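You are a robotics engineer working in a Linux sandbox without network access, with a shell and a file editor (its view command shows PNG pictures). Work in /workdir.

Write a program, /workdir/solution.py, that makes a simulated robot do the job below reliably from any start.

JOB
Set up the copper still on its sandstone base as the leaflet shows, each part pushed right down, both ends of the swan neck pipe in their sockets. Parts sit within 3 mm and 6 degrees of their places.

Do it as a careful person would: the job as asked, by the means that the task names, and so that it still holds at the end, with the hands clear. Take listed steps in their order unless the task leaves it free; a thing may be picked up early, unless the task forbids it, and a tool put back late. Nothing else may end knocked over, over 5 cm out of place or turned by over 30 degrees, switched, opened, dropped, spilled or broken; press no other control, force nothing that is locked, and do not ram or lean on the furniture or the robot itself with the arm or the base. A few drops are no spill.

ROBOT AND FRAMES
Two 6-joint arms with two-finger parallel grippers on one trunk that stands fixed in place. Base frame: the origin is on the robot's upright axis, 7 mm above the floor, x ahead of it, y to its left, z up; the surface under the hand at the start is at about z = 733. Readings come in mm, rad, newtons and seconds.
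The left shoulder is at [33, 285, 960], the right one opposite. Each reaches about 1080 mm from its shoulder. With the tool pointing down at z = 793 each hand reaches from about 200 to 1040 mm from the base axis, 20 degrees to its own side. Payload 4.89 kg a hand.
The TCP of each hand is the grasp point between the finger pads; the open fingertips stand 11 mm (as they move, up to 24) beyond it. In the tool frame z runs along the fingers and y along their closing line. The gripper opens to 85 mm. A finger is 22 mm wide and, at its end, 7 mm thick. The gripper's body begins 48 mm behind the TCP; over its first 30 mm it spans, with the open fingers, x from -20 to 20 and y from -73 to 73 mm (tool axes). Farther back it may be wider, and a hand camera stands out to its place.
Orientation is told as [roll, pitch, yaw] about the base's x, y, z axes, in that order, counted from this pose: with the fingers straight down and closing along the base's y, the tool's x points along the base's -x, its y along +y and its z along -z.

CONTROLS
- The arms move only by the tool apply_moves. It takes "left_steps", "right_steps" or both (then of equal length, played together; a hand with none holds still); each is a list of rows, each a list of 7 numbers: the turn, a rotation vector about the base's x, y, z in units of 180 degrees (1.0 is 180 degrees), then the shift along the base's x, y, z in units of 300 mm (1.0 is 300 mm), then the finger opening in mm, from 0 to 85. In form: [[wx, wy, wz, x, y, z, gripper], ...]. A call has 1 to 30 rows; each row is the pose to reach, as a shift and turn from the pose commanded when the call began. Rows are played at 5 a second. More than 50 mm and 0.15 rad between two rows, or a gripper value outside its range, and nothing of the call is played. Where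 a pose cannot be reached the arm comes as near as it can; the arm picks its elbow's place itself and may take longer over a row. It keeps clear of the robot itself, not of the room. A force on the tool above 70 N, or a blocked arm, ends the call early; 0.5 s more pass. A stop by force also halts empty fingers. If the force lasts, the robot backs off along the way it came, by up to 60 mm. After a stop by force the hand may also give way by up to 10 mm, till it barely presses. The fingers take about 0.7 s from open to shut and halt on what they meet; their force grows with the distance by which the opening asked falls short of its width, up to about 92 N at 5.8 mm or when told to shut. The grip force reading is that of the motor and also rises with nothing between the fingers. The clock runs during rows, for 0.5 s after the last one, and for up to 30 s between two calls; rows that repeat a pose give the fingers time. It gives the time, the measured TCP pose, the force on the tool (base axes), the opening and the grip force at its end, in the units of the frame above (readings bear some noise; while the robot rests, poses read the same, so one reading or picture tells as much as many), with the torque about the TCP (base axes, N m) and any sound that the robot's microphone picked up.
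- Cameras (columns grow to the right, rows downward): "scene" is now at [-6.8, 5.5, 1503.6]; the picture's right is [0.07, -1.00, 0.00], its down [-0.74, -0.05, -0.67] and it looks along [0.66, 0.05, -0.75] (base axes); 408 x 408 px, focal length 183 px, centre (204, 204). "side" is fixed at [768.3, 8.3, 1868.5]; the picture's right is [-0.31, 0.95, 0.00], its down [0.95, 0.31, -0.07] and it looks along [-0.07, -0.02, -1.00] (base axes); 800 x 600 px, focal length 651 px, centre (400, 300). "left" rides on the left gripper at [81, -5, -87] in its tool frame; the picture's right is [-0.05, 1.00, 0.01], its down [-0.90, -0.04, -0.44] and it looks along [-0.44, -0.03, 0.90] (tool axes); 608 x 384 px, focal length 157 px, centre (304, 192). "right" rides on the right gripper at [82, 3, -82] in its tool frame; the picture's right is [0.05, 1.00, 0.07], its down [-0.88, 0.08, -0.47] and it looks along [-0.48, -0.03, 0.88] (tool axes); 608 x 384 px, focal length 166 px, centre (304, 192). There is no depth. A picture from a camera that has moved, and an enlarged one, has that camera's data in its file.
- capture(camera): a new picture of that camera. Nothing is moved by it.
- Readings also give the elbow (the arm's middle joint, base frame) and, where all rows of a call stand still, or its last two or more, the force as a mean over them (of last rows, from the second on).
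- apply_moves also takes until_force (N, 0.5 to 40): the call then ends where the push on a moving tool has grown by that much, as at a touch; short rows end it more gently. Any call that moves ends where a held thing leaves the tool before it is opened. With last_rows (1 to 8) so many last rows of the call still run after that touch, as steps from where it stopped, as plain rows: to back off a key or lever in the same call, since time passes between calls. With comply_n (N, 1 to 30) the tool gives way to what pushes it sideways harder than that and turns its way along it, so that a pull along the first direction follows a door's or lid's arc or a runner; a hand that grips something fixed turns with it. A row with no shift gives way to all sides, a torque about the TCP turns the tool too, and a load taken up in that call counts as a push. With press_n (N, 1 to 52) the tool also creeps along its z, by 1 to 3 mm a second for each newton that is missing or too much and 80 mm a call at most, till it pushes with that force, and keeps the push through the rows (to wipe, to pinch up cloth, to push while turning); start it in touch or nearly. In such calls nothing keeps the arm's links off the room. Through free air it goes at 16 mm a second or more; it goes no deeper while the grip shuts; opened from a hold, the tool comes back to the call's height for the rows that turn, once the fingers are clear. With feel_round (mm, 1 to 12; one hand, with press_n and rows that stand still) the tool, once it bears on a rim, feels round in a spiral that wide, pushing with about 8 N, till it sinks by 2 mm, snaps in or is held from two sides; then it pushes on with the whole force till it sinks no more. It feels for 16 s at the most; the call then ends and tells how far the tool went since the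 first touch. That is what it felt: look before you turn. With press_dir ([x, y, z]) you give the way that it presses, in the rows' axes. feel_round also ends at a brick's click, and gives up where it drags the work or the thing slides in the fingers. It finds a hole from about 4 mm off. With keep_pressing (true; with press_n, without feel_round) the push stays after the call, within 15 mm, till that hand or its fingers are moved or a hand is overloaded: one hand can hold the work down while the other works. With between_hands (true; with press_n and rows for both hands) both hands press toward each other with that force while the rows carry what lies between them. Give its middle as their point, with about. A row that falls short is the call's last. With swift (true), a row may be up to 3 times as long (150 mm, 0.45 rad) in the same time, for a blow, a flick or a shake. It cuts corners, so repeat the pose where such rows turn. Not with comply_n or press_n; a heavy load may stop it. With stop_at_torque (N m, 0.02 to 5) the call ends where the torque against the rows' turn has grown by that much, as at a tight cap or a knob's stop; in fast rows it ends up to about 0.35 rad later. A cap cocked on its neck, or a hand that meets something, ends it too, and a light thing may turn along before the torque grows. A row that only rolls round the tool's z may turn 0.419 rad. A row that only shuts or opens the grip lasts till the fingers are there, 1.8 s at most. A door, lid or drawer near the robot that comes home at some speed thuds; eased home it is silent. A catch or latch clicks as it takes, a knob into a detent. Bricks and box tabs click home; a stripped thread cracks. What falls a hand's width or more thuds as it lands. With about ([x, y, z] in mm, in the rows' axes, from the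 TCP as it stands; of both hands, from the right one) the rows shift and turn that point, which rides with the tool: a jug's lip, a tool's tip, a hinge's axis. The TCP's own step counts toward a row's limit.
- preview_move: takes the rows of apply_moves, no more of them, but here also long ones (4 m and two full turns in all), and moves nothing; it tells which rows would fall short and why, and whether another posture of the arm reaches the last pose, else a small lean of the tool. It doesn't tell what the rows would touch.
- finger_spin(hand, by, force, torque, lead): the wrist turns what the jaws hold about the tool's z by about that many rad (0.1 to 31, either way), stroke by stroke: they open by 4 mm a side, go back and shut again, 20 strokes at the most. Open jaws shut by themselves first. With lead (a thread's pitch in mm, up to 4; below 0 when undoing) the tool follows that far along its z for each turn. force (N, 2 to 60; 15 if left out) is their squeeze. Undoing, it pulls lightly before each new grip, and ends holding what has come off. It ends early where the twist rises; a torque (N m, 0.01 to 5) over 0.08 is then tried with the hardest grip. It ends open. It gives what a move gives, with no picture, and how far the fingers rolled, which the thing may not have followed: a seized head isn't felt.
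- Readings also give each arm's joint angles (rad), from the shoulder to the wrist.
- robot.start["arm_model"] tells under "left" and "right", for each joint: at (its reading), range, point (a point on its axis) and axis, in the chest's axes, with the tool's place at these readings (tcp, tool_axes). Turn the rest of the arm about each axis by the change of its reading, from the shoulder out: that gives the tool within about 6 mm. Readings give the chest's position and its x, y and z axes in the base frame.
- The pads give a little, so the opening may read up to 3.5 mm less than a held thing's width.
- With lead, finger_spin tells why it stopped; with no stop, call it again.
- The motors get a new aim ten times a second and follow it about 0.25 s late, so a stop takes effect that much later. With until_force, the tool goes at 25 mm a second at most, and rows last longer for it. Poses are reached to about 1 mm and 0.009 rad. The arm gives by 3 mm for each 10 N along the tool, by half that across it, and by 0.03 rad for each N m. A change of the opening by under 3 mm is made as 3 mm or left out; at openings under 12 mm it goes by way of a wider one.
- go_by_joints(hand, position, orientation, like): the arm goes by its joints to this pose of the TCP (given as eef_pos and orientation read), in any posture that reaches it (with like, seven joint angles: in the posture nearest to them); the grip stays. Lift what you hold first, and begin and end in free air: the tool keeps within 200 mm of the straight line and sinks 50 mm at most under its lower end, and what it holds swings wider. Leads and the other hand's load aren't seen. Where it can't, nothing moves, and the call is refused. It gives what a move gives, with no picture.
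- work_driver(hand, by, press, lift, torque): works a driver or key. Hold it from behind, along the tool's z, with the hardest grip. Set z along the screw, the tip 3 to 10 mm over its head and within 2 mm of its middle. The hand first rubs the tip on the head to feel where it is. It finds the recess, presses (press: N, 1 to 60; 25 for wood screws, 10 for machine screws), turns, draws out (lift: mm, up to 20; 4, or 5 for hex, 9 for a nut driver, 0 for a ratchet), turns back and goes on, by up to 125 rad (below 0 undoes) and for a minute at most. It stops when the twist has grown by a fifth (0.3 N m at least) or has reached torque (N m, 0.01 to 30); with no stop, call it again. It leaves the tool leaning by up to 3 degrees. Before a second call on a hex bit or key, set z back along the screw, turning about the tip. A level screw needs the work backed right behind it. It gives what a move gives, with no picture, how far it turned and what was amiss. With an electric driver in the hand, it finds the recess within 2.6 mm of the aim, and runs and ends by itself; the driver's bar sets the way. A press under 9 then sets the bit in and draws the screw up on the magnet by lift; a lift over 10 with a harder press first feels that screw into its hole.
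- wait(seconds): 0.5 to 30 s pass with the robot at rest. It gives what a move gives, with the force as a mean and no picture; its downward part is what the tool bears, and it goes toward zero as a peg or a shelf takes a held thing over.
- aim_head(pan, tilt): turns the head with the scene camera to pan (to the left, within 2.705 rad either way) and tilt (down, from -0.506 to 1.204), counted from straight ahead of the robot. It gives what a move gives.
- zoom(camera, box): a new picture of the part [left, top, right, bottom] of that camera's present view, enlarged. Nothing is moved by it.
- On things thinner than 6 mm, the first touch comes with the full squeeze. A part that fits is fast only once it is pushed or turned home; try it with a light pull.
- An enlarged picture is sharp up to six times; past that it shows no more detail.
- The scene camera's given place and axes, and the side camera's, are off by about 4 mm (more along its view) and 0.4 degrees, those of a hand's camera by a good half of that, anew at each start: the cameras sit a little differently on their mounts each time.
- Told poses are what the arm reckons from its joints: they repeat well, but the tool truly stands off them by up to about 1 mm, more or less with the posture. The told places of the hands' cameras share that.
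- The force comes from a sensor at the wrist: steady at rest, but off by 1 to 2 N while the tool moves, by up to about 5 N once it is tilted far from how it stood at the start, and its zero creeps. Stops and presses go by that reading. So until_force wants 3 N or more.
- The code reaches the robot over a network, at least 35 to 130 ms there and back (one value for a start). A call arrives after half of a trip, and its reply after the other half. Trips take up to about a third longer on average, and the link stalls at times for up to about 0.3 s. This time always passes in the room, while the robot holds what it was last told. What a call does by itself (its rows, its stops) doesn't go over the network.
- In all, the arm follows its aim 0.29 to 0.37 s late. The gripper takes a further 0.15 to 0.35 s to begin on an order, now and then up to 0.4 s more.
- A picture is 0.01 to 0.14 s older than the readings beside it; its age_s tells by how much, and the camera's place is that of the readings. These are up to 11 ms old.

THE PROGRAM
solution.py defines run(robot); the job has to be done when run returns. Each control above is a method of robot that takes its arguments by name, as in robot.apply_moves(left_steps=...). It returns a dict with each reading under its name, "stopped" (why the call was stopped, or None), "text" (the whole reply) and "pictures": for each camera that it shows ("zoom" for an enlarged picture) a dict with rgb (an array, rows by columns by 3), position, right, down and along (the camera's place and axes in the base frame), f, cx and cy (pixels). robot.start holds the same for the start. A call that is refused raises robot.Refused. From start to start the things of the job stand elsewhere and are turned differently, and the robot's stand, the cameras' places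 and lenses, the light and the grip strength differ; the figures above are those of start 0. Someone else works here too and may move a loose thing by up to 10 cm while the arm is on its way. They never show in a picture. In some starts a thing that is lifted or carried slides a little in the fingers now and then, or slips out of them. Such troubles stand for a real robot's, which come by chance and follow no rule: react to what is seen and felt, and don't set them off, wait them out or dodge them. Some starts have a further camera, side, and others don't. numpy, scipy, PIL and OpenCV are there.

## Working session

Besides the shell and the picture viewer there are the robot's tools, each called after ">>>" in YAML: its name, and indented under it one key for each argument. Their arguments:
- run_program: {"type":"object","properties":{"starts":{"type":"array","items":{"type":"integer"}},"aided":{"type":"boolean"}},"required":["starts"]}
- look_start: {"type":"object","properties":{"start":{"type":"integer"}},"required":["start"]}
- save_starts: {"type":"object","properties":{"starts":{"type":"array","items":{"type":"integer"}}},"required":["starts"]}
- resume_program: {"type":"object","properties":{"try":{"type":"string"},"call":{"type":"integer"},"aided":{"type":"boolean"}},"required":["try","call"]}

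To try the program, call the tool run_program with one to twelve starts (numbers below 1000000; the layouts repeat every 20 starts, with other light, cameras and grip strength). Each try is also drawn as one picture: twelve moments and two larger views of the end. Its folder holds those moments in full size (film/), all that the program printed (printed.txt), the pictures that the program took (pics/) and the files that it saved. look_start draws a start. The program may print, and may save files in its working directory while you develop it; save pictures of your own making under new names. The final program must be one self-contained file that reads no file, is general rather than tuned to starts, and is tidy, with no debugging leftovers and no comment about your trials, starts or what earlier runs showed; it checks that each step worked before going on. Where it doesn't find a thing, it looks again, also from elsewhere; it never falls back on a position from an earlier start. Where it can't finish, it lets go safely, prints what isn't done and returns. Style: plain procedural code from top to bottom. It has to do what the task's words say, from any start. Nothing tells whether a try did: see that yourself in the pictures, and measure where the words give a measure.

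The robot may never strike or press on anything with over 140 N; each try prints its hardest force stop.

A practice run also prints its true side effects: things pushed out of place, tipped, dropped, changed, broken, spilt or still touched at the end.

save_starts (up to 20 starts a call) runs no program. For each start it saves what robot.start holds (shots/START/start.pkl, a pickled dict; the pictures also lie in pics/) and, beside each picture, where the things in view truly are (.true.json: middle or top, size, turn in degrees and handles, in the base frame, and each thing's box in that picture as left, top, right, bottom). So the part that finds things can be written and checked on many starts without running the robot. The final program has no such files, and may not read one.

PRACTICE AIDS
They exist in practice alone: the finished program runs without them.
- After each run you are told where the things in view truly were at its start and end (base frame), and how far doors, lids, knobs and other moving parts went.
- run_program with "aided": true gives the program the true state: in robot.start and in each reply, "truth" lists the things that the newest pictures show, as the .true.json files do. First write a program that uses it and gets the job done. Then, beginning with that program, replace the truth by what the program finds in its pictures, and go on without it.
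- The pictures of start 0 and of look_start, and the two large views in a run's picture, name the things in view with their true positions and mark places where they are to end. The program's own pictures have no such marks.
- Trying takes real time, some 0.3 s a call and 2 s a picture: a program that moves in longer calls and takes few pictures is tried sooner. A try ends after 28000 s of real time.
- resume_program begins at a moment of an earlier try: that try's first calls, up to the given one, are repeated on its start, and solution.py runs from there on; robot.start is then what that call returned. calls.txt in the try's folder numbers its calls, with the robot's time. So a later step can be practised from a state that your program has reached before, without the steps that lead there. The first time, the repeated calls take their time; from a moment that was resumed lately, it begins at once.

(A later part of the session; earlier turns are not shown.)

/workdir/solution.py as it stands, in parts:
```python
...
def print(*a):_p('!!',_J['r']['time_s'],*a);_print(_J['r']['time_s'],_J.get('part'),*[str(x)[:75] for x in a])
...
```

```bash
cd /workdir && rm -rf src_v7 && cp -r src src_v7 && ./build.sh final && awk 'length>120{print FNR": "length}' solution.py; python3 - <<'E'
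import ast,re,collections
s=open('solution.py').read();t=ast.parse(s)
names=[n.name for n in t.body if isinstance(n,ast.FunctionDef)]+[x.id for n in t.body if isinstance(n,ast.Assign) for tt in n.targets for x in ast.walk(tt) if isinstance(x,ast.Name)]
print('unused',[n for n in names if len(re.findall(r'\b'+n+r'\b',s))<2],'dups',[n for n,c in collections.Counter(names).items() if c>1])
for f in t.body:
    if isinstance(f,ast.FunctionDef):
        st={x.id for x in ast.walk(f) if isinstance(x,ast.Name) and isinstance(x.ctx,ast.Store)}|{a.arg for a in f.args.args}
        ld={x.id for x in ast.walk(f) if isinstance(x,ast.Name) and isinstance(x.ctx,ast.Load)}
        if st-ld-{'_'}:print(f.name,st-ld-{'_'})
E
grep -n -i "truth\|open(\|pickle\|debug\|trial\|start [0-9]" solution.py; wc -l solution.py; cat src/b_mesh.py src/c_shapes.py src/d_fit.py src/e_find.py
```

```text
unused ['run'] dups []
places_in_seat {'hand'}
places_between {'name'}
cross_grips {'name'}
902:    trial = dict(job, things=dict(job["things"]))
903:    put(trial, name, found[1])
904:    return track(covered(trial, view, name), SHAPES[name], found[1], job["scale"], STANDING, 2)
1629 solution.py

# ---------------------------------------------------------------- shapes

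def loft(rings):
    """Triangles that join a row of closed rings of points."""
    a, d = rings[:-1], rings[1:]
    b, c = np.roll(a, -1, axis=1), np.roll(d, -1, axis=1)
    return np.concatenate([np.stack([a, b, c], 2), np.stack([a, c, d], 2)]).reshape(-1, 3, 3)


def lathe(profile, x=0.0, y=0.0, sides=36):
    """A round body from (radius, height) pairs: out along the foot, up the outside, down the inside."""
    a = np.arange(sides) * 2 * np.pi / sides
    return loft(np.array([np.c_[x + r * np.cos(a), y + r * np.sin(a), np.full(sides, z)] for r, z in profile]))


def block(profile, x=0.0, y=0.0):
    """A square body from (half length, half width, height) rows, ordered as for lathe."""
    return loft(np.array([[(x + a, y - b, z), (x + a, y + b, z), (x - a, y + b, z), (x - a, y - b, z)]
                          for a, b, z in profile], float))


def box(x, y, half_x, half_y, low, high):
    return block([(0, 0, low), (half_x, half_y, low), (half_x, half_y, high), (0, 0, high)], x, y)


def tube(path, radius, sides=16):
    """A closed tube along (x, z) points."""
    path = np.insert(np.array(path, float), 1, 0, axis=1)
    runs = unit(np.diff(path, axis=0))
    ways = unit(np.r_[runs[:1], runs] + np.r_[runs, runs[-1:]])
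    a = np.arange(sides)[:, None] * 2 * np.pi / sides
    rings = [p + radius * (np.cos(a) * [0, 1, 0] + np.sin(a) * np.cross(w, [0, 1, 0])) for p, w in zip(path, ways)]
    return loft(np.array([path[0] + 0 * a] + rings + [path[-1] + 0 * a]))


def scatter(faces, weights, count):
    """Points spread over the triangles by their weights, and the triangle of each."""
    total = np.cumsum(weights)
    index = np.searchsorted(total, (np.arange(count) + 0.5) * total[-1] / count)
    return np.einsum("nc,nck->nk", np.random.default_rng(0).dirichlet([1, 1, 1], count), faces[index]), index


def make_shape(*pieces):
    """Joins (colour, triangles) pieces and lists their ridges, each with the normals of its two faces."""
    faces, colours, ends, normals = [], [], [], []
    for colour, triangles in pieces:
        cross = np.cross(triangles[:, 1] - triangles[:, 0], triangles[:, 2] - triangles[:, 0])
        real = np.linalg.norm(cross, axis=1) > 1e-6
        faces.append(triangles[real])
        colours += [colour] * int(real.sum())
        seen = {}
        for corners, normal in zip(triangles[real].round(6).tolist(), unit(cross[real])):
            for a, b in zip(corners, corners[1:] + corners[:1]):
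                other = seen.pop((*b, *a), None)
                if other is None:
                    seen[(*a, *b)] = normal
                elif np.cross(normal, other) @ unit(np.subtract(b, a)) > 0.004:
                    ends.append((a, b))
                    normals.append((normal, other))
    faces, normals = np.concatenate(faces), np.array(normals)
    areas = np.linalg.norm(np.cross(faces[:, 1] - faces[:, 0], faces[:, 2] - faces[:, 0]), axis=1) / 2
    return {"faces": faces, "colours": np.array(colours), "ends": np.array(ends), "normals": normals,
            "sharp": (normals[:, 0] * normals[:, 1]).sum(1) < 0.73,
            "spots": scatter(faces, areas, int(min(areas.sum() / 14, 5000)))[0]}


def ring(inner, outer, low, high, x=0.0, y=0.0):
    return lathe([(inner, low), (outer, low), (outer, high), (inner, high), (inner, low)], x, y)


def bend(x, z, radius, start, end):
    return [(x + radius * np.cos(a), z + radius * np.sin(a)) for a in np.radians(np.linspace(start, end, 6))]


SHAPES = {
    "base": make_shape(
        ("stone", box(0, 0, 135, 74.8, 0, 18.4)),
        ("brass", ring(20.8, 25.3, 20, 26, x=-70)),
        ("brass", ring(22.8, 25.2, 20, 26, x=75)),
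        ("iron", block([(0, 0, 20), (8.8, 8.8, 20), (8.8, 8.8, 87.7), (5.8, 5.8, 87.7), (5.8, 5.8, 118),
                        (0, 0, 118)], 75, 48))),
    "burner": make_shape(
        ("brass", lathe([(0, 1), (19, 1), (19, 22.2), (7, 27), (6, 33.2), (3, 33.2), (3, 40.2), (0, 40.2)]))),
    "stove": make_shape(("iron", lathe([(27.3, 0.3), (29.8, 0.3), (29.8, 56.2), (28, 56.2), (27.3, 0.3)]))),
    "pot": make_shape(
        ("copper", lathe([(0, 0), (26.3, 0), (26.3, 6), (30.5, 6), (33, 8), (37.5, 14), (41, 22), (42, 27),
                          (40.7, 33), (37.2, 40), (30.5, 47), (24.5, 52.2), (24.5, 73.8), (22.2, 73.8),
                          (22.2, 8), (0, 8)]))),
    "column": make_shape(
        ("brass", lathe([(0, 0), (20.6, 0), (20.6, 9), (24.6, 9), (24.6, 39.9), (22.4, 39.9), (21.5, 12),
                          (18, 3), (0, 3)]))),
    "dome": make_shape(
        ("copper", lathe([(0, 0), (20.6, 0), (20.6, 9), (25.3, 9), (27.3, 13), (28.5, 17), (29.1, 21), (29, 25),
                          (28.3, 29), (26.1, 33), (22.6, 37), (16.5, 41), (8.8, 46), (8.5, 58.1), (6.7, 58.1),
                          (5.3, 46), (0, 46)]))),
    "flask": make_shape(
        ("blue", lathe([(0, 1), (21, 1), (21, 36.3), (11, 48), (11, 60.2), (7.8, 60.2), (7.8, 4), (0, 4)]))),
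    "bracket": make_shape(
        ("iron", ring(18.8, 27.1, 0, 7.1, x=-48)),
        ("iron", block([(6.5, 6.5, 0), (10.9, 10.9, 0), (10.9, 10.9, 23.6), (6.5, 6.5, 23.6), (6.5, 6.5, 0)])),
        ("iron", box(-16.5, 0, 5.6, 7, 0, 7.1))),
    "cooler": make_shape(
        ("copper", lathe([(0, 0), (18, 0), (18, 10.3), (26, 10.3), (26, 72), (23, 75), (8.5, 75), (8.5, 87),
                          (6.7, 87), (5.3, 75), (0, 75)]))),
    "pipe": make_shape(
        ("brown", tube([(-26.5, 86), (26.9, 79.2)], 8)),
        ("copper", tube([(-72.5, 52)] + bend(-61.2, 79, 11.3, 180, 82.7) + bend(61.2, 63.4, 11.3, 82.7, 0)
                        + [(72.5, 0)], 4.4))),
    "holder": make_shape(
        ("wood", box(0, 0, 95, 30, 0, 12)),
        ("wood", box(-72.5, 0, 13.5, 13.5, 12, 78)),
        ("wood", box(72.5, 0, 13.5, 13.5, 12, 26))),
    "leaflet": make_shape(
        ("paper", block([(0, 0, 0), (212, 97, 0), (212, 1, 269), (0, 0, 269)]))),
}


# The parts in the leaflet's order. Each has its place on the base, its yaw against the base (None if it is round),
# how deep it goes in, how high over its foot the fingertips end, its width there, the tilts (degrees) at which
# it may lie when it has fallen over, and the mouths that take it (each a thing and a point of that).
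FIELDS = ("place", "yaw", "depth", "tips", "width", "tilts", "mouths")
PARTS = {name: dict(zip(FIELDS, values)) for name, *values in (
    ("burner", (-70, 0, 20), None, 6, 10, 38, (90, 110, 130), {"base": (-70, 0, 26)}),
    ("stove", (-70, 0, 20), None, 24, 29, 60, (90,), {"base": (-70, 0, 26)}),
    ("pot", (-70, 0, 69.3), None, 6, 55, 49, (70, 90, 110, 180), {"stove": (0, 0, 56)}),
    ("column", (-70, 0, 134.3), None, 9, 15, 49, (90, 180), {"pot": (0, 0, 74)}),
    ("dome", (-70, 0, 165.3), None, 9, 8, 58, (70, 90, 110, 125), {"column": (0, 0, 40)}),
    ("flask", (75, 0, 20), None, 6, 17, 42, (90,), {"base": (75, 0, 26)}),
    ("bracket", (75, 48, 88), np.pi / 2, 30, 4, 22, (195,), {"base": (75, 48, 118)}),
    ("cooler", (75, 0, 84.4), None, 10, 43, 52, (90,), {"bracket": (-48, 0, 7)}),
    ("pipe", (2.5, 0, 160), 0.0, 12, 65, 16, (87, -87), {"dome": (0, 0, 58), "cooler": (0, 0, 87)}),
)}

# The bracket sags away from its post and takes the pipe along, so the upper parts are left this far toward the post.
TOWARD_POST = {"pot": 0.4, "column": 0.7, "dome": 1.0, "cooler": 0.8, "pipe": 1.2}

# ---------------------------------------------------------------- outlines and their fit to edges

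def project(view, points):
    local = (points - view["pose"][:3, 3]) @ view["pose"][:3, :3]
    return view["centre"] + view["f"] * local[..., :2] / np.maximum(local[..., 2:], 1.0)


def in_picture(view, pixels, margin=2):
    return ((pixels > margin) & (pixels < np.array(view["rgb"].shape[1::-1]) - 1 - margin)).all(-1)


def sample(image, pixels):
    pixels = pixels.astype(np.float32)
    return cv2.remap(image, pixels[..., 0], pixels[..., 1], cv2.INTER_LINEAR, borderMode=cv2.BORDER_REPLICATE)


def hidden(points, faces, eye, slack=1.5):
    """Which points lie more than slack behind one of the triangles, as seen from eye."""
    corners = faces - eye
    corners = corners[np.linalg.det(corners) < -1e-3]
    rays = (points - eye).astype(np.float32)
    mix = np.linalg.inv(corners).astype(np.float32)
    a, b, c = (mix[:, :, k] @ rays.T for k in range(3))
    behind = a + b + c > 1 + slack / np.linalg.norm(rays, axis=1)
    return (behind & (a > 0) & (b > 0) & (c > 0)).any(0)


def outline(shape, eye, count):
    """Evenly spread points, with their directions, on the edges that show from eye (in the shape's frame)."""
    ends = shape["ends"]
    facing = np.einsum("efk,ek->ef", shape["normals"], eye - ends[:, 0]) > 0
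    ends = ends[(facing[:, 0] != facing[:, 1]) | (facing[:, 0] & shape["sharp"])]
    lengths = np.linalg.norm(unit(ends[:, 1] - eye) - unit(ends[:, 0] - eye), axis=1)
    total = np.cumsum(lengths)
    marks = (np.arange(count) + 0.5) * total[-1] / count
    index = np.searchsorted(total, marks)
    runs = ends[index, 1] - ends[index, 0]
    points = ends[index, 1] - runs * ((total[index] - marks) / lengths[index])[:, None]
    shown = ~hidden(points, shape["faces"], eye)
    return points[shown], unit(runs[shown])


def outline_in_view(view, shape, pose, scale, count):
    """The outline's points in the base frame, their pixels and their normals in the picture."""
    eye = view["pose"][:3, 3]
    points, ways = outline(shape, apply(np.linalg.inv(pose), eye) / scale, count)
    points, ways = apply(pose, points * scale), ways @ pose[:3, :3].T
    pixels = project(view, points)
    across = unit(project(view, points + 0.1 * ways) - pixels)[:, ::-1] * [1, -1]
    shown = in_picture(view, pixels) & ~hidden(points, view["cover"], eye)
    return points[shown], pixels[shown], across[shown]


def nearest_edges(view, pixels, across, reach):
    """For each pixel, the offset along its normal to the likeliest edge within reach, and that edge's strength."""
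    steps = np.arange(-np.ceil(2.5 * reach) - 2, np.ceil(2.5 * reach) + 2.1, 0.5)
    lines = pixels[:, None] + steps[:, None] * across[:, None]
    along = (across[:, ::-1] * [1, -1])[:, None]
    profile = np.mean([sample(view["smooth"], lines + k * along) for k in (-1.5, 0, 1.5)], axis=0)
    slope = np.linalg.norm(profile[:, 2:] - profile[:, :-2], axis=2)
    before, here, after = slope[:, :-2], slope[:, 1:-1], slope[:, 2:]
    offsets = steps[2:-2] + 0.25 * (after - before) / np.maximum(2 * here - before - after, 1e-6)
    peaks = here * ((here >= before) & (here > after) & (here > view["grain"]))
    best = (np.arange(len(pixels)), np.argmax(peaks ** 0.7 * np.exp(-0.5 * (offsets / reach) ** 2), axis=1))
    return np.where(peaks[best] > 0, offsets[best], 0), peaks[best]


def edge_equations(view, shape, pose, scale, reach_mm, count):
    """Outline points, how their offsets (mm) grow with their motion, the offsets, and weights."""
    points, pixels, across = outline_in_view(view, shape, pose, scale, count)
    if len(points) < 10:
        return np.zeros((0, 3)), np.zeros((0, 3)), np.zeros(0), np.zeros(0)
    local = (points - view["pose"][:3, 3]) @ view["pose"][:3, :3]
    pixel_mm = local[:, 2] / view["f"]
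    reach = np.clip(reach_mm / np.median(pixel_mm), 1.0, 16.0)
    offsets, strength = nearest_edges(view, pixels, across, reach)
    gradient = np.c_[across, -(across * local[:, :2]).sum(1) / local[:, 2]] @ view["pose"][:3, :3].T
    weights = strength / (strength + view["grain"]) / (1 + (offsets / reach) ** 2) ** 2 / (reach * pixel_mm) ** 2
    return points, gradient, offsets * pixel_mm, weights


def motion_rows(pose, points, gradient):
    """How the offsets change as the points shift along, turn about and grow from the axes of pose."""
    points, gradient = apply(np.linalg.inv(pose), points), gradient @ pose[:3, :3]
    return np.c_[gradient, np.cross(points, gradient), (points * gradient).sum(1)]


def fit(views, shape, pose, scale, freedom, reach_mm, frame=None):
    """Draws a pose and scale onto the nearest edges of the views, and shifts each view as far as its play allows.

    freedom tells how far they may be off: along and about the axes of frame (else the shape's own), and in scale.
    """
    frame = pose if frame is None else frame
    in_frame = np.linalg.inv(frame) @ pose
    stiffness = 1 / (np.r_[freedom, np.repeat([view["play"] for view in views], 3)] + 1e-6) ** 2
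    gone = np.zeros(len(stiffness))
    for reach in list(np.geomspace(max(reach_mm, 0.6), 0.5, 7)) + [0.4]:
        matrix, pull = np.diag(stiffness), -stiffness * gone
        for view, own in zip(views, np.eye(len(views))):
            points, gradient, offsets, weights = edge_equations(view, shape, frame @ in_frame, scale, reach, 300)
            rows = np.c_[motion_rows(frame, points, gradient), np.kron(own, -gradient)]
            matrix += rows.T @ (rows * weights[:, None])
            pull += rows.T @ (weights * offsets)
        step = np.linalg.solve(matrix, pull)
        gone += step
        frame, scale = nudge(frame, step[:3], step[3:6]), scale * (1 + step[6])
        for view, shift in zip(views, step[7:].reshape(-1, 3)):
            view["pose"] = make_pose(shift) @ view["pose"]
    return frame @ in_frame, scale

# ---------------------------------------------------------------- finding things in a picture

# Hue (degrees), saturation, and brightness as a share of the table's: each from, to.
COLOURS = {
    "stone": (5, 44, 0.33, 0.70, 0.85, 99), "wood": (12, 44, 0.33, 0.74, 0.45, 2.2),
    "paper": (-40, 100, -1, 0.38, 1.05, 99), "copper": (-10, 33, 0.57, 2, 0.15, 99),
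    "brass": (28, 72, 0.50, 2, 0.20, 99), "blue": (203, 245, 0.44, 2, 0.15, 2.5),
    "iron": (-99, 999, -1, 2, -1, 0.42), "brown": (-10, 45, 0.20, 2, 0.15, 1.15),
}

# How far a pose may be off, as fit takes it.
STANDING = (20, 20, 0, 0, 0, 0.3, 0.003)
ANY_SIZE = (30, 30, 0, 0, 0, 0.3, 0.05)
CLOSE_UP = (2, 2, 0, 0, 0, 0.03, 0.01)
IN_SEAT = (3, 3, 0.3, 0.02, 0.02, 0.03, 0)
IN_HAND = (8, 0.5, 8, 0, 0.2, 0.003, 0)
FIRM_IN_HAND = (0.05, 0.5, 0.05, 0.0005, 0.0005, 0.003, 0)
ROLLED_IN_HAND = (0.05, 0.5, 0.05, 0.05, 0.0005, 0.04, 0)
ASKEW_IN_HAND = (8, 1, 8, 0.05, 0.2, 0.04, 0)
HEAD_ASKEW = (20, 20, 8, 0.004, 0.004, 0.007, 0)
SHIFTED = (5, 5, 0, 0, 0, 0, 0)
ANY_POSE = (20, 20, 20, 0.1, 0.1, 0.1, 0)

# Matches that need no second thought, that count in a search, that count where the thing was if it shows nowhere
# else, and that confirm a pose already known.
SURE, LIKELY, DIM, FAINT = 0.8, 0.6, 0.4, 0.33
SIZES = (0.93, 1.0, 1.07)
SPINS = np.radians(range(0, 360, 15))


def make_view(picture):
    """A picture with its camera's pose and the maps that searches and fits work on."""
    pose = make_pose(picture["position"])
    pose[:3, :3] = Rotation.from_matrix(np.c_[picture["right"], picture["down"], picture["along"]]).as_matrix()
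    smooth = cv2.GaussianBlur(picture["rgb"].astype(np.float32), (0, 0), 0.7)
    gx, gy = cv2.Sobel(smooth, -1, 1, 0) / 8, cv2.Sobel(smooth, -1, 0, 1) / 8
    xx, yy, xy = (gx * gx).sum(2), (gy * gy).sum(2), (gx * gy).sum(2)
    grain = max(1.5, 1.5 * float(np.sqrt(np.median(xx + yy))))
    hue, saturation, value = cv2.split(cv2.cvtColor(smooth, cv2.COLOR_RGB2HSV))
    least = grain * np.clip(0.7 + value / 30, 0, 2.5)
    edges = np.dstack([xx - yy, 2 * xy]) / (xx + yy + least ** 2)[..., None]
    table = ((abs(hue - 160) < 85) | (saturation < 0.15)) & (value > 50)
    light = min(np.median(value[table]), 150) if table.mean() > 0.05 else 90
    hsv = np.dstack([(hue + 60) % 360 - 60, saturation, value / light])
    return {"rgb": picture["rgb"], "pose": pose, "f": picture["f"], "smooth": smooth, "grain": grain,
            "centre": np.array([picture["cx"], picture["cy"]]) - 0.5, "edges": edges, "hsv": hsv,
            "table": table.astype(np.float32), "counts": np.ones(table.shape, np.float32),
            "cover": np.zeros((0, 3, 3)), "partners": [], "play": 0}


def likeness(hsv, colour, slack=0.5):
    """From 0 to 1, how well each pixel has one of the COLOURS."""
    low, high = np.array(COLOURS[colour], np.float32).reshape(3, 2).T
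    like = np.clip(slack + np.minimum(hsv - low, high - hsv) / np.float32([8, 0.1, 0.15]), 0, 1).prod(-1)
    glint = (colour in ("copper", "brass")) & (hsv[..., 2] > 1.6) & (hsv[..., 0] < 75)
    return np.maximum(like, np.float32(0.6) * glint)


def extent(shape):
    """The middle of a shape and half its size along its axes."""
    low, high = shape["faces"].min((0, 1)), shape["faces"].max((0, 1))
    return (low + high) / 2, (high - low) / 2


def agreement(edges, pixels, across):
    """From -1 to 1, how well the picture's edges at these pixels lie at right angles to across."""
    found = sample(edges, pixels)
    return found[..., 0] * (across[:, 0] ** 2 - across[:, 1] ** 2) + found[..., 1] * 2 * across.prod(1)


def match(view, shape, pose, scale):
    """From 0 to 1, how well the picture shows this shape at this pose, by its edges and its colours."""
    _, pixels, across = outline_in_view(view, shape, pose, scale, 300)
    if len(pixels) < 25:
        return 0.0
    near = pixels + np.array([-1, 0, 1])[:, None, None] * across
    counts = sample(view["counts"], near)[1]
    edges = np.clip((agreement(view["edges"], near, across).max(0) - 0.25) / 0.45, 0, 1) @ counts
    edges /= (0.1 + 0.9 * counts).sum()
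    eye, faces = view["pose"][:3, 3], apply(pose, shape["faces"] * scale)
    spots, index = scatter(faces, np.maximum(-np.linalg.det(faces - eye), 0), 150)
    pixels = project(view, spots)
    shown = in_picture(view, pixels) & ~hidden(spots, np.r_[faces, view["cover"]], eye)
    if not shown.any():
        return 0.0
    hsv = view["hsv"][tuple(pixels[shown, ::-1].round().astype(int).T)]
    wanted = shape["colours"][index][shown]
    share = sum(likeness(hsv[wanted == colour], colour, 1.5).sum() for colour in set(wanted)) / len(wanted)
    return float(edges * min(1.0, 0.35 + share))


def bare_share(view, shape, pose, scale):
    """How much of a shape's outline is in the picture and hidden by nothing else."""
    whole = outline(shape, apply(np.linalg.inv(pose), view["pose"][:3, 3]) / scale, 160)[0]
    return len(outline_in_view(view, shape, pose, scale, 160)[0]) / len(whole)


def best_of(findings):
    return max(findings, key=lambda finding: finding[0], default=(0.0, None, None))


def likelier(known, rival):
    return rival if rival[0] > max(known[0] + 0.05, LIKELY) else known


def discounted(view, shape, finding):
    """A finding that counts for less where much of the shape is out of sight."""
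    score, pose, scale = finding
    return (score * min(1, 0.3 + bare_share(view, shape, pose, scale)), pose, scale) if score else finding


def track(view, shape, pose, scale, freedom, reach_mm, frame=None):
    """Fits a pose that is nearly right to a view and its partners. Gives a finding: match, pose and scale."""
    views = [dict(each) for each in (view, *view["partners"])]
    pose, scale = fit(views, shape, pose, scale, freedom, reach_mm, frame)
    return np.mean([match(each, shape, pose, scale) for each in views]), pose, scale


def search(view, shape, poses, scale, span, step, freedom, tool=None):
    """Tries the poses, shifted by up to span over the table or between a tool's fingers, and fits the best few."""
    marks = np.arange(-np.ceil(span / step), np.ceil(span / step) + 1) * step
    axes = np.eye(3)[:2] if tool is None else tool[:3, [0, 2]].T
    shifts = np.stack(np.meshgrid(marks, marks), -1).reshape(-1, 2) @ axes
    depth = max(apply(np.linalg.inv(view["pose"]) @ poses[0], extent(shape)[0] * scale)[2], 50)
    edges = cv2.GaussianBlur(view["edges"], (0, 0), max(0.6 * step * view["f"] / depth, 0.5))
    tried = []
    for pose in poses:
        points, _, across = outline_in_view(view, shape, pose, scale, 160)
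        if len(points) >= 15:
            pixels = project(view, points + shifts[:, None])
            scores = (agreement(edges, pixels, across) * in_picture(view, pixels)).sum(1) / (len(points) + 20)
            tried.append((-scores.max(), len(tried), make_pose(shifts[scores.argmax()]) @ pose))
    return best_of(track(view, shape, pose, scale, freedom, step, tool) for _, _, pose in sorted(tried)[:6])


def colour_spots(view, shape, pose, scale, span, count):
    """The likeliest places, by its colour, of the middle of a shape that is shifted from pose by up to span."""
    middle, half = apply(pose, extent(shape)[0] * scale), extent(shape)[1] * scale
    radius = np.sqrt(np.prod(np.sort(half)[1:]))
    step = max(min(radius / 6, half.min() / 2), 3.0)
    marks = np.arange(-span - 2 * radius, span + 2 * radius, step)
    places = middle + np.stack(np.meshgrid(marks, marks, [0.0]), -1)[:, :, 0]
    pixels = project(view, places)
    free = np.ones(view["rgb"].shape[:2], np.uint8)
    higher = view["cover"][..., 2].max(1) > apply(pose, shape["faces"] * scale)[..., 2].min()
    for corners in np.clip(project(view, view["cover"][higher]), -9999, 9999).astype(np.int32):
        cv2.fillConvexPoly(free, corners, 0)
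    patch = sample(likeness(view["hsv"], shape["colours"][0]) * free, pixels) * in_picture(view, pixels)
    table = sample(view["table"], pixels) * in_picture(view, pixels)
    if half.min() < 0.2 * radius:
        # So thin a thing shows only as a streak, with the table or a known thing on both sides.
        table = np.maximum(table, 1 - sample(free, pixels))
        patch *= cv2.morphologyEx(table, cv2.MORPH_CLOSE, np.ones((int(5 * half.min() / step),) * 2))
    patch = cv2.GaussianBlur(patch, (0, 0), 0.8 * radius / step) * (radius / step) ** 2 / 4
    xx, yy, xy = (cv2.Sobel(patch, -1, *order) for order in ((2, 0), (0, 2), (1, 1)))
    blob = -(xx + yy) / 2 - np.hypot((xx - yy) / 2, xy)
    peaks = (blob == cv2.dilate(blob, np.ones((7, 7)))) & (blob > 0.03)
    peaks &= np.linalg.norm(places - middle, axis=-1) <= span
    on_table = cv2.GaussianBlur(table, (0, 0), 1.5 * radius / step)
    return places[peaks][np.argsort(-(blob * (0.02 + on_table ** 2))[peaks])[:count]]


def find(view, shape, poses, scale, span, freedom, count=8, taken=(), stray=0.7):
    """Looks for a shape in any of these poses, with its middle within span of the first one's and off those taken."""
    middle, half = (scale * value for value in extent(shape))
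    best = best_of([])
    for spot in colour_spots(view, shape, poses[0], scale, span, count):
        there = [make_pose((spot - apply(pose, middle)) * [1, 1, 0]) @ pose for pose in poses]
        found = search(view, shape, there, scale, stray * half.max(), half.max() / 16, freedom)
        if found[0] > best[0] and all(np.linalg.norm(apply(found[1], middle) - other) > 30 for other in taken):
            best = best_of([best, discounted(view, shape, found)])
        if best[0] > SURE:
            break
    return best
```

>>> run_program:
  starts: [210,211,212,213,214,215,216,217,218,219]

```text
start 210: the program ran to its end; ended at 1567 s after 597 calls; force stops 0; side effects: none; picture: runs/045_start210/film.png
truly, at the start (base frame, mm): sandstone still base middle [701.0, 122.0, 805.0], turned -69.0 degrees; brass spirit burner middle [751.0, 485.0, 768.0], turned -53.0 degrees; iron stove drum middle [619.0, -273.0, 776.0], turned -173.0 degrees; copper still pot middle [689.0, -158.0, 784.0], turned 119.0 degrees; brass herb column middle [526.0, -250.0, 768.0], turned 92.0 degrees; copper onion dome middle [743.0, 358.0, 777.0], turned 97.0 degrees; blue scent flask middle [484.0, 129.0, 778.0], turned 148.0 degrees; iron ring bracket middle [575.0, -3.0, 761.0], turned -87.0 degrees; copper cooler drum middle [429.0, 293.0, 790.0], turned 128.0 degrees; copper swan neck pipe middle [916.0, -82.0, 808.0], turned -70.0 degrees
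truly, at the end (base frame, mm): sandstone still base middle [700.0, 120.0, 805.0], turned -69.0 degrees; brass spirit burner middle [677.0, 182.0, 787.0], turned -73.0 degrees; iron stove drum middle [742.0, 223.0, 794.0], turned -39.0 degrees; copper still pot middle [779.0, 266.0, 782.0], turned 128.0 degrees; brass herb column middle [742.0, 350.0, 773.0], turned 8.0 degrees; copper onion dome middle [750.0, -149.0, 777.0], turned 55.0 degrees; blue scent flask middle [727.0, 55.0, 796.0], turned 87.0 degrees; iron ring bracket middle [739.0, 61.0, 842.0], turned -69.0 degrees; copper cooler drum middle [724.0, 55.0, 869.0], turned 138.0 degrees; copper swan neck pipe middle [916.0, -83.0, 808.0], turned -71.0 degrees
Trouble: stopped in row 5 (right hand): the held thing left the tool; the commanded pose is now the measured one.
Trouble: stopped in row 7 (left hand): the held thing left the tool; the commanded pose is now the measured one.
Trouble: the base has moved.
Trouble: the base is not where it was.
Trouble: the base has moved.
Trouble: the base has moved.
Trouble: the base has moved.
Trouble: the base is not where it was.
Trouble: the dome doesn't show in its seat.
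Trouble: the dome is not where it was.
Trouble: the dome is not where it was.
Trouble: the dome is not where it was.
Trouble: the dome is not where it was.
Trouble: no hand can take the dome where it is to go.
Trouble: the dome is not where it was.
Trouble: the dome is not where it was.
Trouble: the dome is not where it was.
Trouble: no hand can take the dome where it is to go.
Trouble: the dome is not where it was.
Trouble: the column doesn't show in its seat.
Trouble: the column is not between the fingers.
Trouble: the column is not between the fingers.
Trouble: the column is not between the fingers.
Trouble: the column is not between the fingers.
Trouble: the column is not between the fingers.
Trouble: the column is not between the fingers.
Trouble: the column is not between the fingers.
Trouble: the column is not between the fingers.
Trouble: the column is not between the fingers.
Trouble: the column is not between the fingers.
Trouble: the column is not between the fingers.
Stopped: the column won't go in.
Not done: column, dome, pipe

start 211: the program ran to its end; ended at 421 s after 259 calls; force stops 0; side effects: none; picture: runs/045_start211/film.png
truly, at the start (base frame, mm): sandstone still base middle [643.0, 31.0, 806.0], turned -79.0 degrees; brass spirit burner middle [469.0, 102.0, 764.0], turned -57.0 degrees; iron stove drum middle [684.0, -239.0, 773.0], turned 34.0 degrees; copper still pot middle [645.0, 400.0, 782.0], turned 88.0 degrees; brass herb column middle [786.0, -116.0, 764.0], turned 23.0 degrees; copper onion dome middle [765.0, 165.0, 774.0], turned 74.0 degrees; blue scent flask middle [393.0, -234.0, 775.0], turned 78.0 degrees; iron ring bracket middle [467.0, -49.0, 756.0], turned 161.0 degrees; copper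 cooler drum middle [599.0, 257.0, 789.0], turned 60.0 degrees; copper swan neck pipe middle [817.0, -268.0, 809.0], turned -88.0 degrees; pipe holder middle [817.0, -268.0, 784.0], turned -88.0 degrees
truly, at the end (base frame, mm): sandstone still base middle [643.0, 31.0, 806.0], turned -79.0 degrees; brass spirit burner middle [629.0, 103.0, 786.0], turned -58.0 degrees; iron stove drum middle [630.0, 104.0, 794.0], turned 59.0 degrees; copper still pot middle [630.0, 104.0, 855.0], turned 52.0 degrees; brass herb column middle [630.0, 104.0, 906.0], turned 36.0 degrees; copper onion dome middle [630.0, 104.0, 948.0], turned 71.0 degrees; blue scent flask middle [658.0, -47.0, 796.0], turned 45.0 degrees; iron ring bracket middle [674.0, -43.0, 848.0], turned -79.0 degrees; copper cooler drum middle [657.0, -46.0, 878.0], turned 67.0 degrees; copper swan neck pipe middle [642.0, 28.0, 962.0], turned -80.0 degrees
Trouble: the pipe sits 2.5 mm off its place.
The still is set up.

start 212: the program ran to its end; ended at 378 s after 232 calls; force stops 0; side effects: none; picture: runs/045_start212/film.png
truly, at the start (base frame, mm): sandstone still base middle [793.0, -54.0, 800.0], turned -70.0 degrees; brass spirit burner middle [641.0, 162.0, 763.0], turned 129.0 degrees; iron stove drum middle [987.0, -106.0, 771.0], turned -11.0 degrees; copper still pot middle [792.0, 359.0, 779.0], turned -146.0 degrees; brass herb column middle [608.0, -240.0, 763.0], turned -43.0 degrees; copper onion dome middle [876.0, 311.0, 772.0], turned 74.0 degrees; blue scent flask middle [823.0, 198.0, 773.0], turned 124.0 degrees; iron ring bracket middle [769.0, -256.0, 756.0], turned -71.0 degrees; copper cooler drum middle [711.0, -332.0, 785.0], turned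 -116.0 degrees; copper swan neck pipe middle [922.0, -321.0, 803.0], turned -115.0 degrees
truly, at the end (base frame, mm): sandstone still base middle [794.0, -54.0, 800.0], turned -69.0 degrees; brass spirit burner middle [772.0, 7.0, 782.0], turned 104.0 degrees; iron stove drum middle [771.0, 8.0, 790.0], turned -1.0 degrees; copper still pot middle [771.0, 8.0, 844.0], turned 136.0 degrees; brass herb column middle [771.0, 7.0, 889.0], turned -26.0 degrees; copper onion dome middle [772.0, 8.0, 926.0], turned 33.0 degrees; blue scent flask middle [819.0, -120.0, 791.0], turned 69.0 degrees; iron ring bracket middle [832.0, -114.0, 838.0], turned -69.0 degrees; copper cooler drum middle [818.0, -120.0, 864.0], turned -35.0 degrees; copper swan neck pipe middle [794.0, -57.0, 939.0], turned -71.0 degrees
Trouble: the burner is not between the fingers.
The still is set up.

start 213: the program ran to its end; ended at 366 s after 231 calls; force stops 0; side effects: none; picture: runs/045_start213/film.png
truly, at the start (base frame, mm): sandstone still base middle [605.0, -15.0, 801.0], turned -175.0 degrees; brass spirit burner middle [699.0, 273.0, 761.0], turned 71.0 degrees; iron stove drum middle [843.0, 75.0, 769.0], turned 71.0 degrees; copper still pot middle [621.0, 458.0, 778.0], turned 11.0 degrees; brass herb column middle [731.0, -243.0, 761.0], turned -156.0 degrees; copper onion dome middle [640.0, -358.0, 770.0], turned -45.0 degrees; blue scent flask middle [654.0, -198.0, 771.0], turned 113.0 degrees; iron ring bracket middle [482.0, -173.0, 752.0], turned -103.0 degrees; copper cooler drum middle [789.0, 235.0, 785.0], turned 0.0 degrees; copper swan neck pipe middle [849.0, -158.0, 804.0], turned -100.0 degrees; pipe holder middle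 [849.0, -158.0, 780.0], turned -100.0 degrees
truly, at the end (base frame, mm): sandstone still base middle [605.0, -15.0, 801.0], turned -175.0 degrees; brass spirit burner middle [677.0, -9.0, 781.0], turned 47.0 degrees; iron stove drum middle [676.0, -9.0, 789.0], turned 62.0 degrees; copper still pot middle [677.0, -9.0, 849.0], turned -27.0 degrees; brass herb column middle [677.0, -9.0, 898.0], turned -139.0 degrees; copper onion dome middle [677.0, -10.0, 939.0], turned -7.0 degrees; blue scent flask middle [530.0, -21.0, 791.0], turned 2.0 degrees; iron ring bracket middle [531.0, -37.0, 842.0], turned -175.0 degrees; copper cooler drum middle [529.0, -21.0, 871.0], turned -22.0 degrees; copper swan neck pipe middle [603.0, -15.0, 952.0], turned -177.0 degrees
Trouble: the column is not between the fingers.
The still is set up.

start 214: the program ran to its end; ended at 357 s after 226 calls; force stops 0; side effects: none; picture: runs/045_start214/film.png
truly, at the start (base frame, mm): sandstone still base middle [745.0, 204.0, 793.0], turned -159.0 degrees; brass spirit burner middle [664.0, -275.0, 757.0], turned 82.0 degrees; iron stove drum middle [772.0, 62.0, 764.0], turned 80.0 degrees; copper still pot middle [857.0, 418.0, 773.0], turned 28.0 degrees; brass herb column middle [556.0, 364.0, 757.0], turned -62.0 degrees; copper onion dome middle [910.0, -77.0, 765.0], turned -158.0 degrees; blue scent flask middle [686.0, 544.0, 766.0], turned 28.0 degrees; iron ring bracket middle [577.0, -14.0, 749.0], turned -29.0 degrees; copper cooler drum middle [966.0, -19.0, 779.0], turned 123.0 degrees; copper swan neck pipe middle [767.0, -122.0, 796.0], turned -60.0 degrees; pipe holder middle [767.0, -122.0, 774.0], turned -60.0 degrees
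truly, at the end (base frame, mm): sandstone still base middle [745.0, 204.0, 793.0], turned -159.0 degrees; brass spirit burner middle [807.0, 226.0, 776.0], turned 116.0 degrees; iron stove drum middle [806.0, 227.0, 783.0], turned 80.0 degrees; copper still pot middle [807.0, 226.0, 837.0], turned 7.0 degrees; brass herb column middle [807.0, 227.0, 882.0], turned -84.0 degrees; copper onion dome middle [807.0, 226.0, 919.0], turned -167.0 degrees; blue scent flask middle [680.0, 179.0, 785.0], turned -30.0 degrees; iron ring bracket middle [685.0, 165.0, 831.0], turned -159.0 degrees; copper cooler drum middle [680.0, 179.0, 857.0], turned 144.0 degrees; copper swan neck pipe middle [743.0, 203.0, 932.0], turned -161.0 degrees
The still is set up.

start 215: the program ran to its end; ended at 381 s after 228 calls; force stops 0; side effects: none; picture: runs/045_start215/film.png
truly, at the start (base frame, mm): sandstone still base middle [563.0, -12.0, 810.0], turned -118.0 degrees; brass spirit burner middle [590.0, -374.0, 768.0], turned 49.0 degrees; iron stove drum middle [865.0, -210.0, 777.0], turned -96.0 degrees; copper still pot middle [689.0, 412.0, 786.0], turned 179.0 degrees; brass herb column middle [612.0, -268.0, 768.0], turned -65.0 degrees; copper onion dome middle [758.0, -19.0, 778.0], turned -114.0 degrees; blue scent flask middle [776.0, 199.0, 779.0], turned -138.0 degrees; iron ring bracket middle [415.0, -209.0, 760.0], turned 71.0 degrees; copper cooler drum middle [518.0, 255.0, 793.0], turned 164.0 degrees; copper swan neck pipe middle [745.0, -187.0, 813.0], turned -104.0 degrees; pipe holder middle [745.0, -187.0, 788.0], turned -104.0 degrees
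truly, at the end (base frame, mm): sandstone still base middle [562.0, -15.0, 810.0], turned -118.0 degrees; brass spirit burner middle [595.0, 51.0, 790.0], turned 81.0 degrees; iron stove drum middle [596.0, 50.0, 798.0], turned -81.0 degrees; copper still pot middle [596.0, 50.0, 859.0], turned 138.0 degrees; brass herb column middle [597.0, 50.0, 910.0], turned -32.0 degrees; copper onion dome middle [596.0, 50.0, 952.0], turned -110.0 degrees; blue scent flask middle [525.0, -85.0, 800.0], turned -118.0 degrees; iron ring bracket middle [540.0, -93.0, 852.0], turned -118.0 degrees; copper cooler drum middle [524.0, -85.0, 882.0], turned 136.0 degrees; copper swan neck pipe middle [560.0, -17.0, 966.0], turned -118.0 degrees
The still is set up.

start 216: the program ran to its end; ended at 395 s after 254 calls; force stops 0; side effects: none; picture: runs/045_start216/film.png
truly, at the start (base frame, mm): sandstone still base middle [527.0, 56.0, 805.0], turned -126.0 degrees; brass spirit burner middle [627.0, 413.0, 765.0], turned -162.0 degrees; iron stove drum middle [749.0, 85.0, 773.0], turned -44.0 degrees; copper still pot middle [446.0, 481.0, 782.0], turned 122.0 degrees; brass herb column middle [346.0, 152.0, 765.0], turned -68.0 degrees; copper onion dome middle [477.0, -151.0, 774.0], turned -136.0 degrees; blue scent flask middle [636.0, -121.0, 775.0], turned 132.0 degrees; iron ring bracket middle [343.0, -187.0, 757.0], turned -85.0 degrees; copper cooler drum middle [661.0, -277.0, 789.0], turned 144.0 degrees; copper swan neck pipe middle [748.0, -104.0, 808.0], turned -119.0 degrees; pipe holder middle [748.0, -104.0, 784.0], turned -119.0 degrees; bag of rose petals middle [904.0, -400.0, 764.0], turned -62.0 degrees; leaflet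 middle [925.0, 288.0, 878.0], turned -95.0 degrees
truly, at the end (base frame, mm): sandstone still base middle [528.0, 56.0, 805.0], turned -126.0 degrees; brass spirit burner middle [571.0, 113.0, 785.0], turned 175.0 degrees; iron stove drum middle [570.0, 114.0, 794.0], turned -48.0 degrees; copper still pot middle [570.0, 114.0, 853.0], turned 75.0 degrees; brass herb column middle [569.0, 113.0, 902.0], turned -66.0 degrees; copper onion dome middle [570.0, 113.0, 943.0], turned -108.0 degrees; blue scent flask middle [483.0, -6.0, 796.0], turned 88.0 degrees; iron ring bracket middle [496.0, -15.0, 846.0], turned -126.0 degrees; copper cooler drum middle [482.0, -5.0, 875.0], turned 178.0 degrees; copper swan neck pipe middle [525.0, 55.0, 957.0], turned -128.0 degrees
Trouble: stopped in row 6 (left hand): the held thing left the tool; the commanded pose is now the measured one.
The still is set up.

start 217: the program ran to its end; ended at 341 s after 222 calls; force stops 0; side effects: none; picture: runs/045_start217/film.png
truly, at the start (base frame, mm): sandstone still base middle [678.0, 109.0, 794.0], turned -117.0 degrees; brass spirit burner middle [479.0, 232.0, 753.0], turned 169.0 degrees; iron stove drum middle [683.0, 487.0, 762.0], turned -98.0 degrees; copper still pot middle [632.0, 356.0, 771.0], turned 37.0 degrees; brass herb column middle [551.0, -195.0, 753.0], turned -69.0 degrees; copper onion dome middle [461.0, 390.0, 763.0], turned -17.0 degrees; blue scent flask middle [474.0, 28.0, 764.0], turned 17.0 degrees; iron ring bracket middle [709.0, -210.0, 745.0], turned -33.0 degrees; copper cooler drum middle [410.0, -81.0, 778.0], turned -11.0 degrees; copper swan neck pipe middle [869.0, -125.0, 797.0], turned -58.0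 degrees; leaflet middle [933.0, 241.0, 863.0], turned -89.0 degrees; pipe holder middle [869.0, -125.0, 773.0], turned -58.0 degrees
truly, at the end (base frame, mm): sandstone still base middle [678.0, 109.0, 794.0], turned -117.0 degrees; brass spirit burner middle [712.0, 174.0, 774.0], turned 170.0 degrees; iron stove drum middle [711.0, 175.0, 783.0], turned -135.0 degrees; copper still pot middle [711.0, 174.0, 844.0], turned 19.0 degrees; brass herb column middle [712.0, 174.0, 894.0], turned -33.0 degrees; copper onion dome middle [713.0, 174.0, 936.0], turned -44.0 degrees; blue scent flask middle [644.0, 39.0, 785.0], turned 63.0 degrees; iron ring bracket middle [658.0, 32.0, 837.0], turned -117.0 degrees; copper cooler drum middle [643.0, 39.0, 866.0], turned -5.0 degrees; copper swan neck pipe middle [677.0, 107.0, 950.0], turned -118.0 degrees
The still is set up.

start 218: the program ran to its end; ended at 476 s after 287 calls; force stops 0; side effects: none; picture: runs/045_start218/film.png
truly, at the start (base frame, mm): sandstone still base middle [614.0, 33.0, 803.0], turned -101.0 degrees; brass spirit burner middle [547.0, 243.0, 764.0], turned 163.0 degrees; iron stove drum middle [484.0, 47.0, 772.0], turned 10.0 degrees; copper still pot middle [538.0, 372.0, 781.0], turned -152.0 degrees; brass herb column middle [697.0, 261.0, 764.0], turned 26.0 degrees; copper onion dome middle [478.0, -254.0, 773.0], turned 91.0 degrees; blue scent flask middle [686.0, -386.0, 774.0], turned -101.0 degrees; iron ring bracket middle [750.0, -292.0, 756.0], turned 168.0 degrees; copper cooler drum middle [422.0, -44.0, 787.0], turned 71.0 degrees; copper swan neck pipe middle [846.0, -201.0, 806.0], turned -63.0 degrees; leaflet middle [903.0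, 212.0, 873.0], turned -96.0 degrees; pipe holder middle [846.0, -201.0, 782.0], turned -63.0 degrees
truly, at the end (base frame, mm): sandstone still base middle [613.0, 32.0, 803.0], turned -101.0 degrees; brass spirit burner middle [626.0, 100.0, 784.0], turned 152.0 degrees; iron stove drum middle [627.0, 100.0, 792.0], turned 24.0 degrees; copper still pot middle [627.0, 101.0, 849.0], turned -176.0 degrees; brass herb column middle [626.0, 100.0, 897.0], turned 4.0 degrees; copper onion dome middle [626.0, 100.0, 937.0], turned 127.0 degrees; blue scent flask middle [598.0, -42.0, 794.0], turned -147.0 degrees; iron ring bracket middle [614.0, -44.0, 843.0], turned -101.0 degrees; copper cooler drum middle [597.0, -42.0, 870.0], turned 72.0 degrees; copper swan neck pipe middle [610.0, 29.0, 950.0], turned -102.0 degrees
Trouble: the pipe doesn't sit right.
Trouble: the pipe sits 2.8 mm off its place.
The still is set up.

start 219: the program ran to its end; ended at 386 s after 232 calls; force stops 0; side effects: none; picture: runs/045_start219/film.png
truly, at the start (base frame, mm): sandstone still base middle [668.0, -19.0, 806.0], turned -175.0 degrees; brass spirit burner middle [584.0, -320.0, 765.0], turned 159.0 degrees; iron stove drum middle [743.0, 299.0, 774.0], turned -105.0 degrees; copper still pot middle [819.0, 193.0, 783.0], turned 86.0 degrees; brass herb column middle [580.0, -247.0, 765.0], turned 78.0 degrees; copper onion dome middle [731.0, -189.0, 775.0], turned -55.0 degrees; blue scent flask middle [483.0, 133.0, 776.0], turned -126.0 degrees; iron ring bracket middle [496.0, -226.0, 757.0], turned -159.0 degrees; copper cooler drum middle [633.0, 208.0, 790.0], turned 135.0 degrees; copper swan neck pipe middle [863.0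, -300.0, 809.0], turned -82.0 degrees
truly, at the end (base frame, mm): sandstone still base middle [668.0, -19.0, 806.0], turned -175.0 degrees; brass spirit burner middle [740.0, -12.0, 786.0], turned 177.0 degrees; iron stove drum middle [740.0, -13.0, 794.0], turned -132.0 degrees; copper still pot middle [739.0, -13.0, 854.0], turned 37.0 degrees; brass herb column middle [740.0, -13.0, 904.0], turned 88.0 degrees; copper onion dome middle [740.0, -13.0, 945.0], turned -8.0 degrees; blue scent flask middle [591.0, -26.0, 796.0], turned -148.0 degrees; iron ring bracket middle [592.0, -42.0, 847.0], turned -175.0 degrees; copper cooler drum middle [590.0, -26.0, 877.0], turned 111.0 degrees; copper swan neck pipe middle [665.0, -19.0, 959.0], turned -176.0 degrees
Trouble: the stove is not between the fingers.
The still is set up.
```

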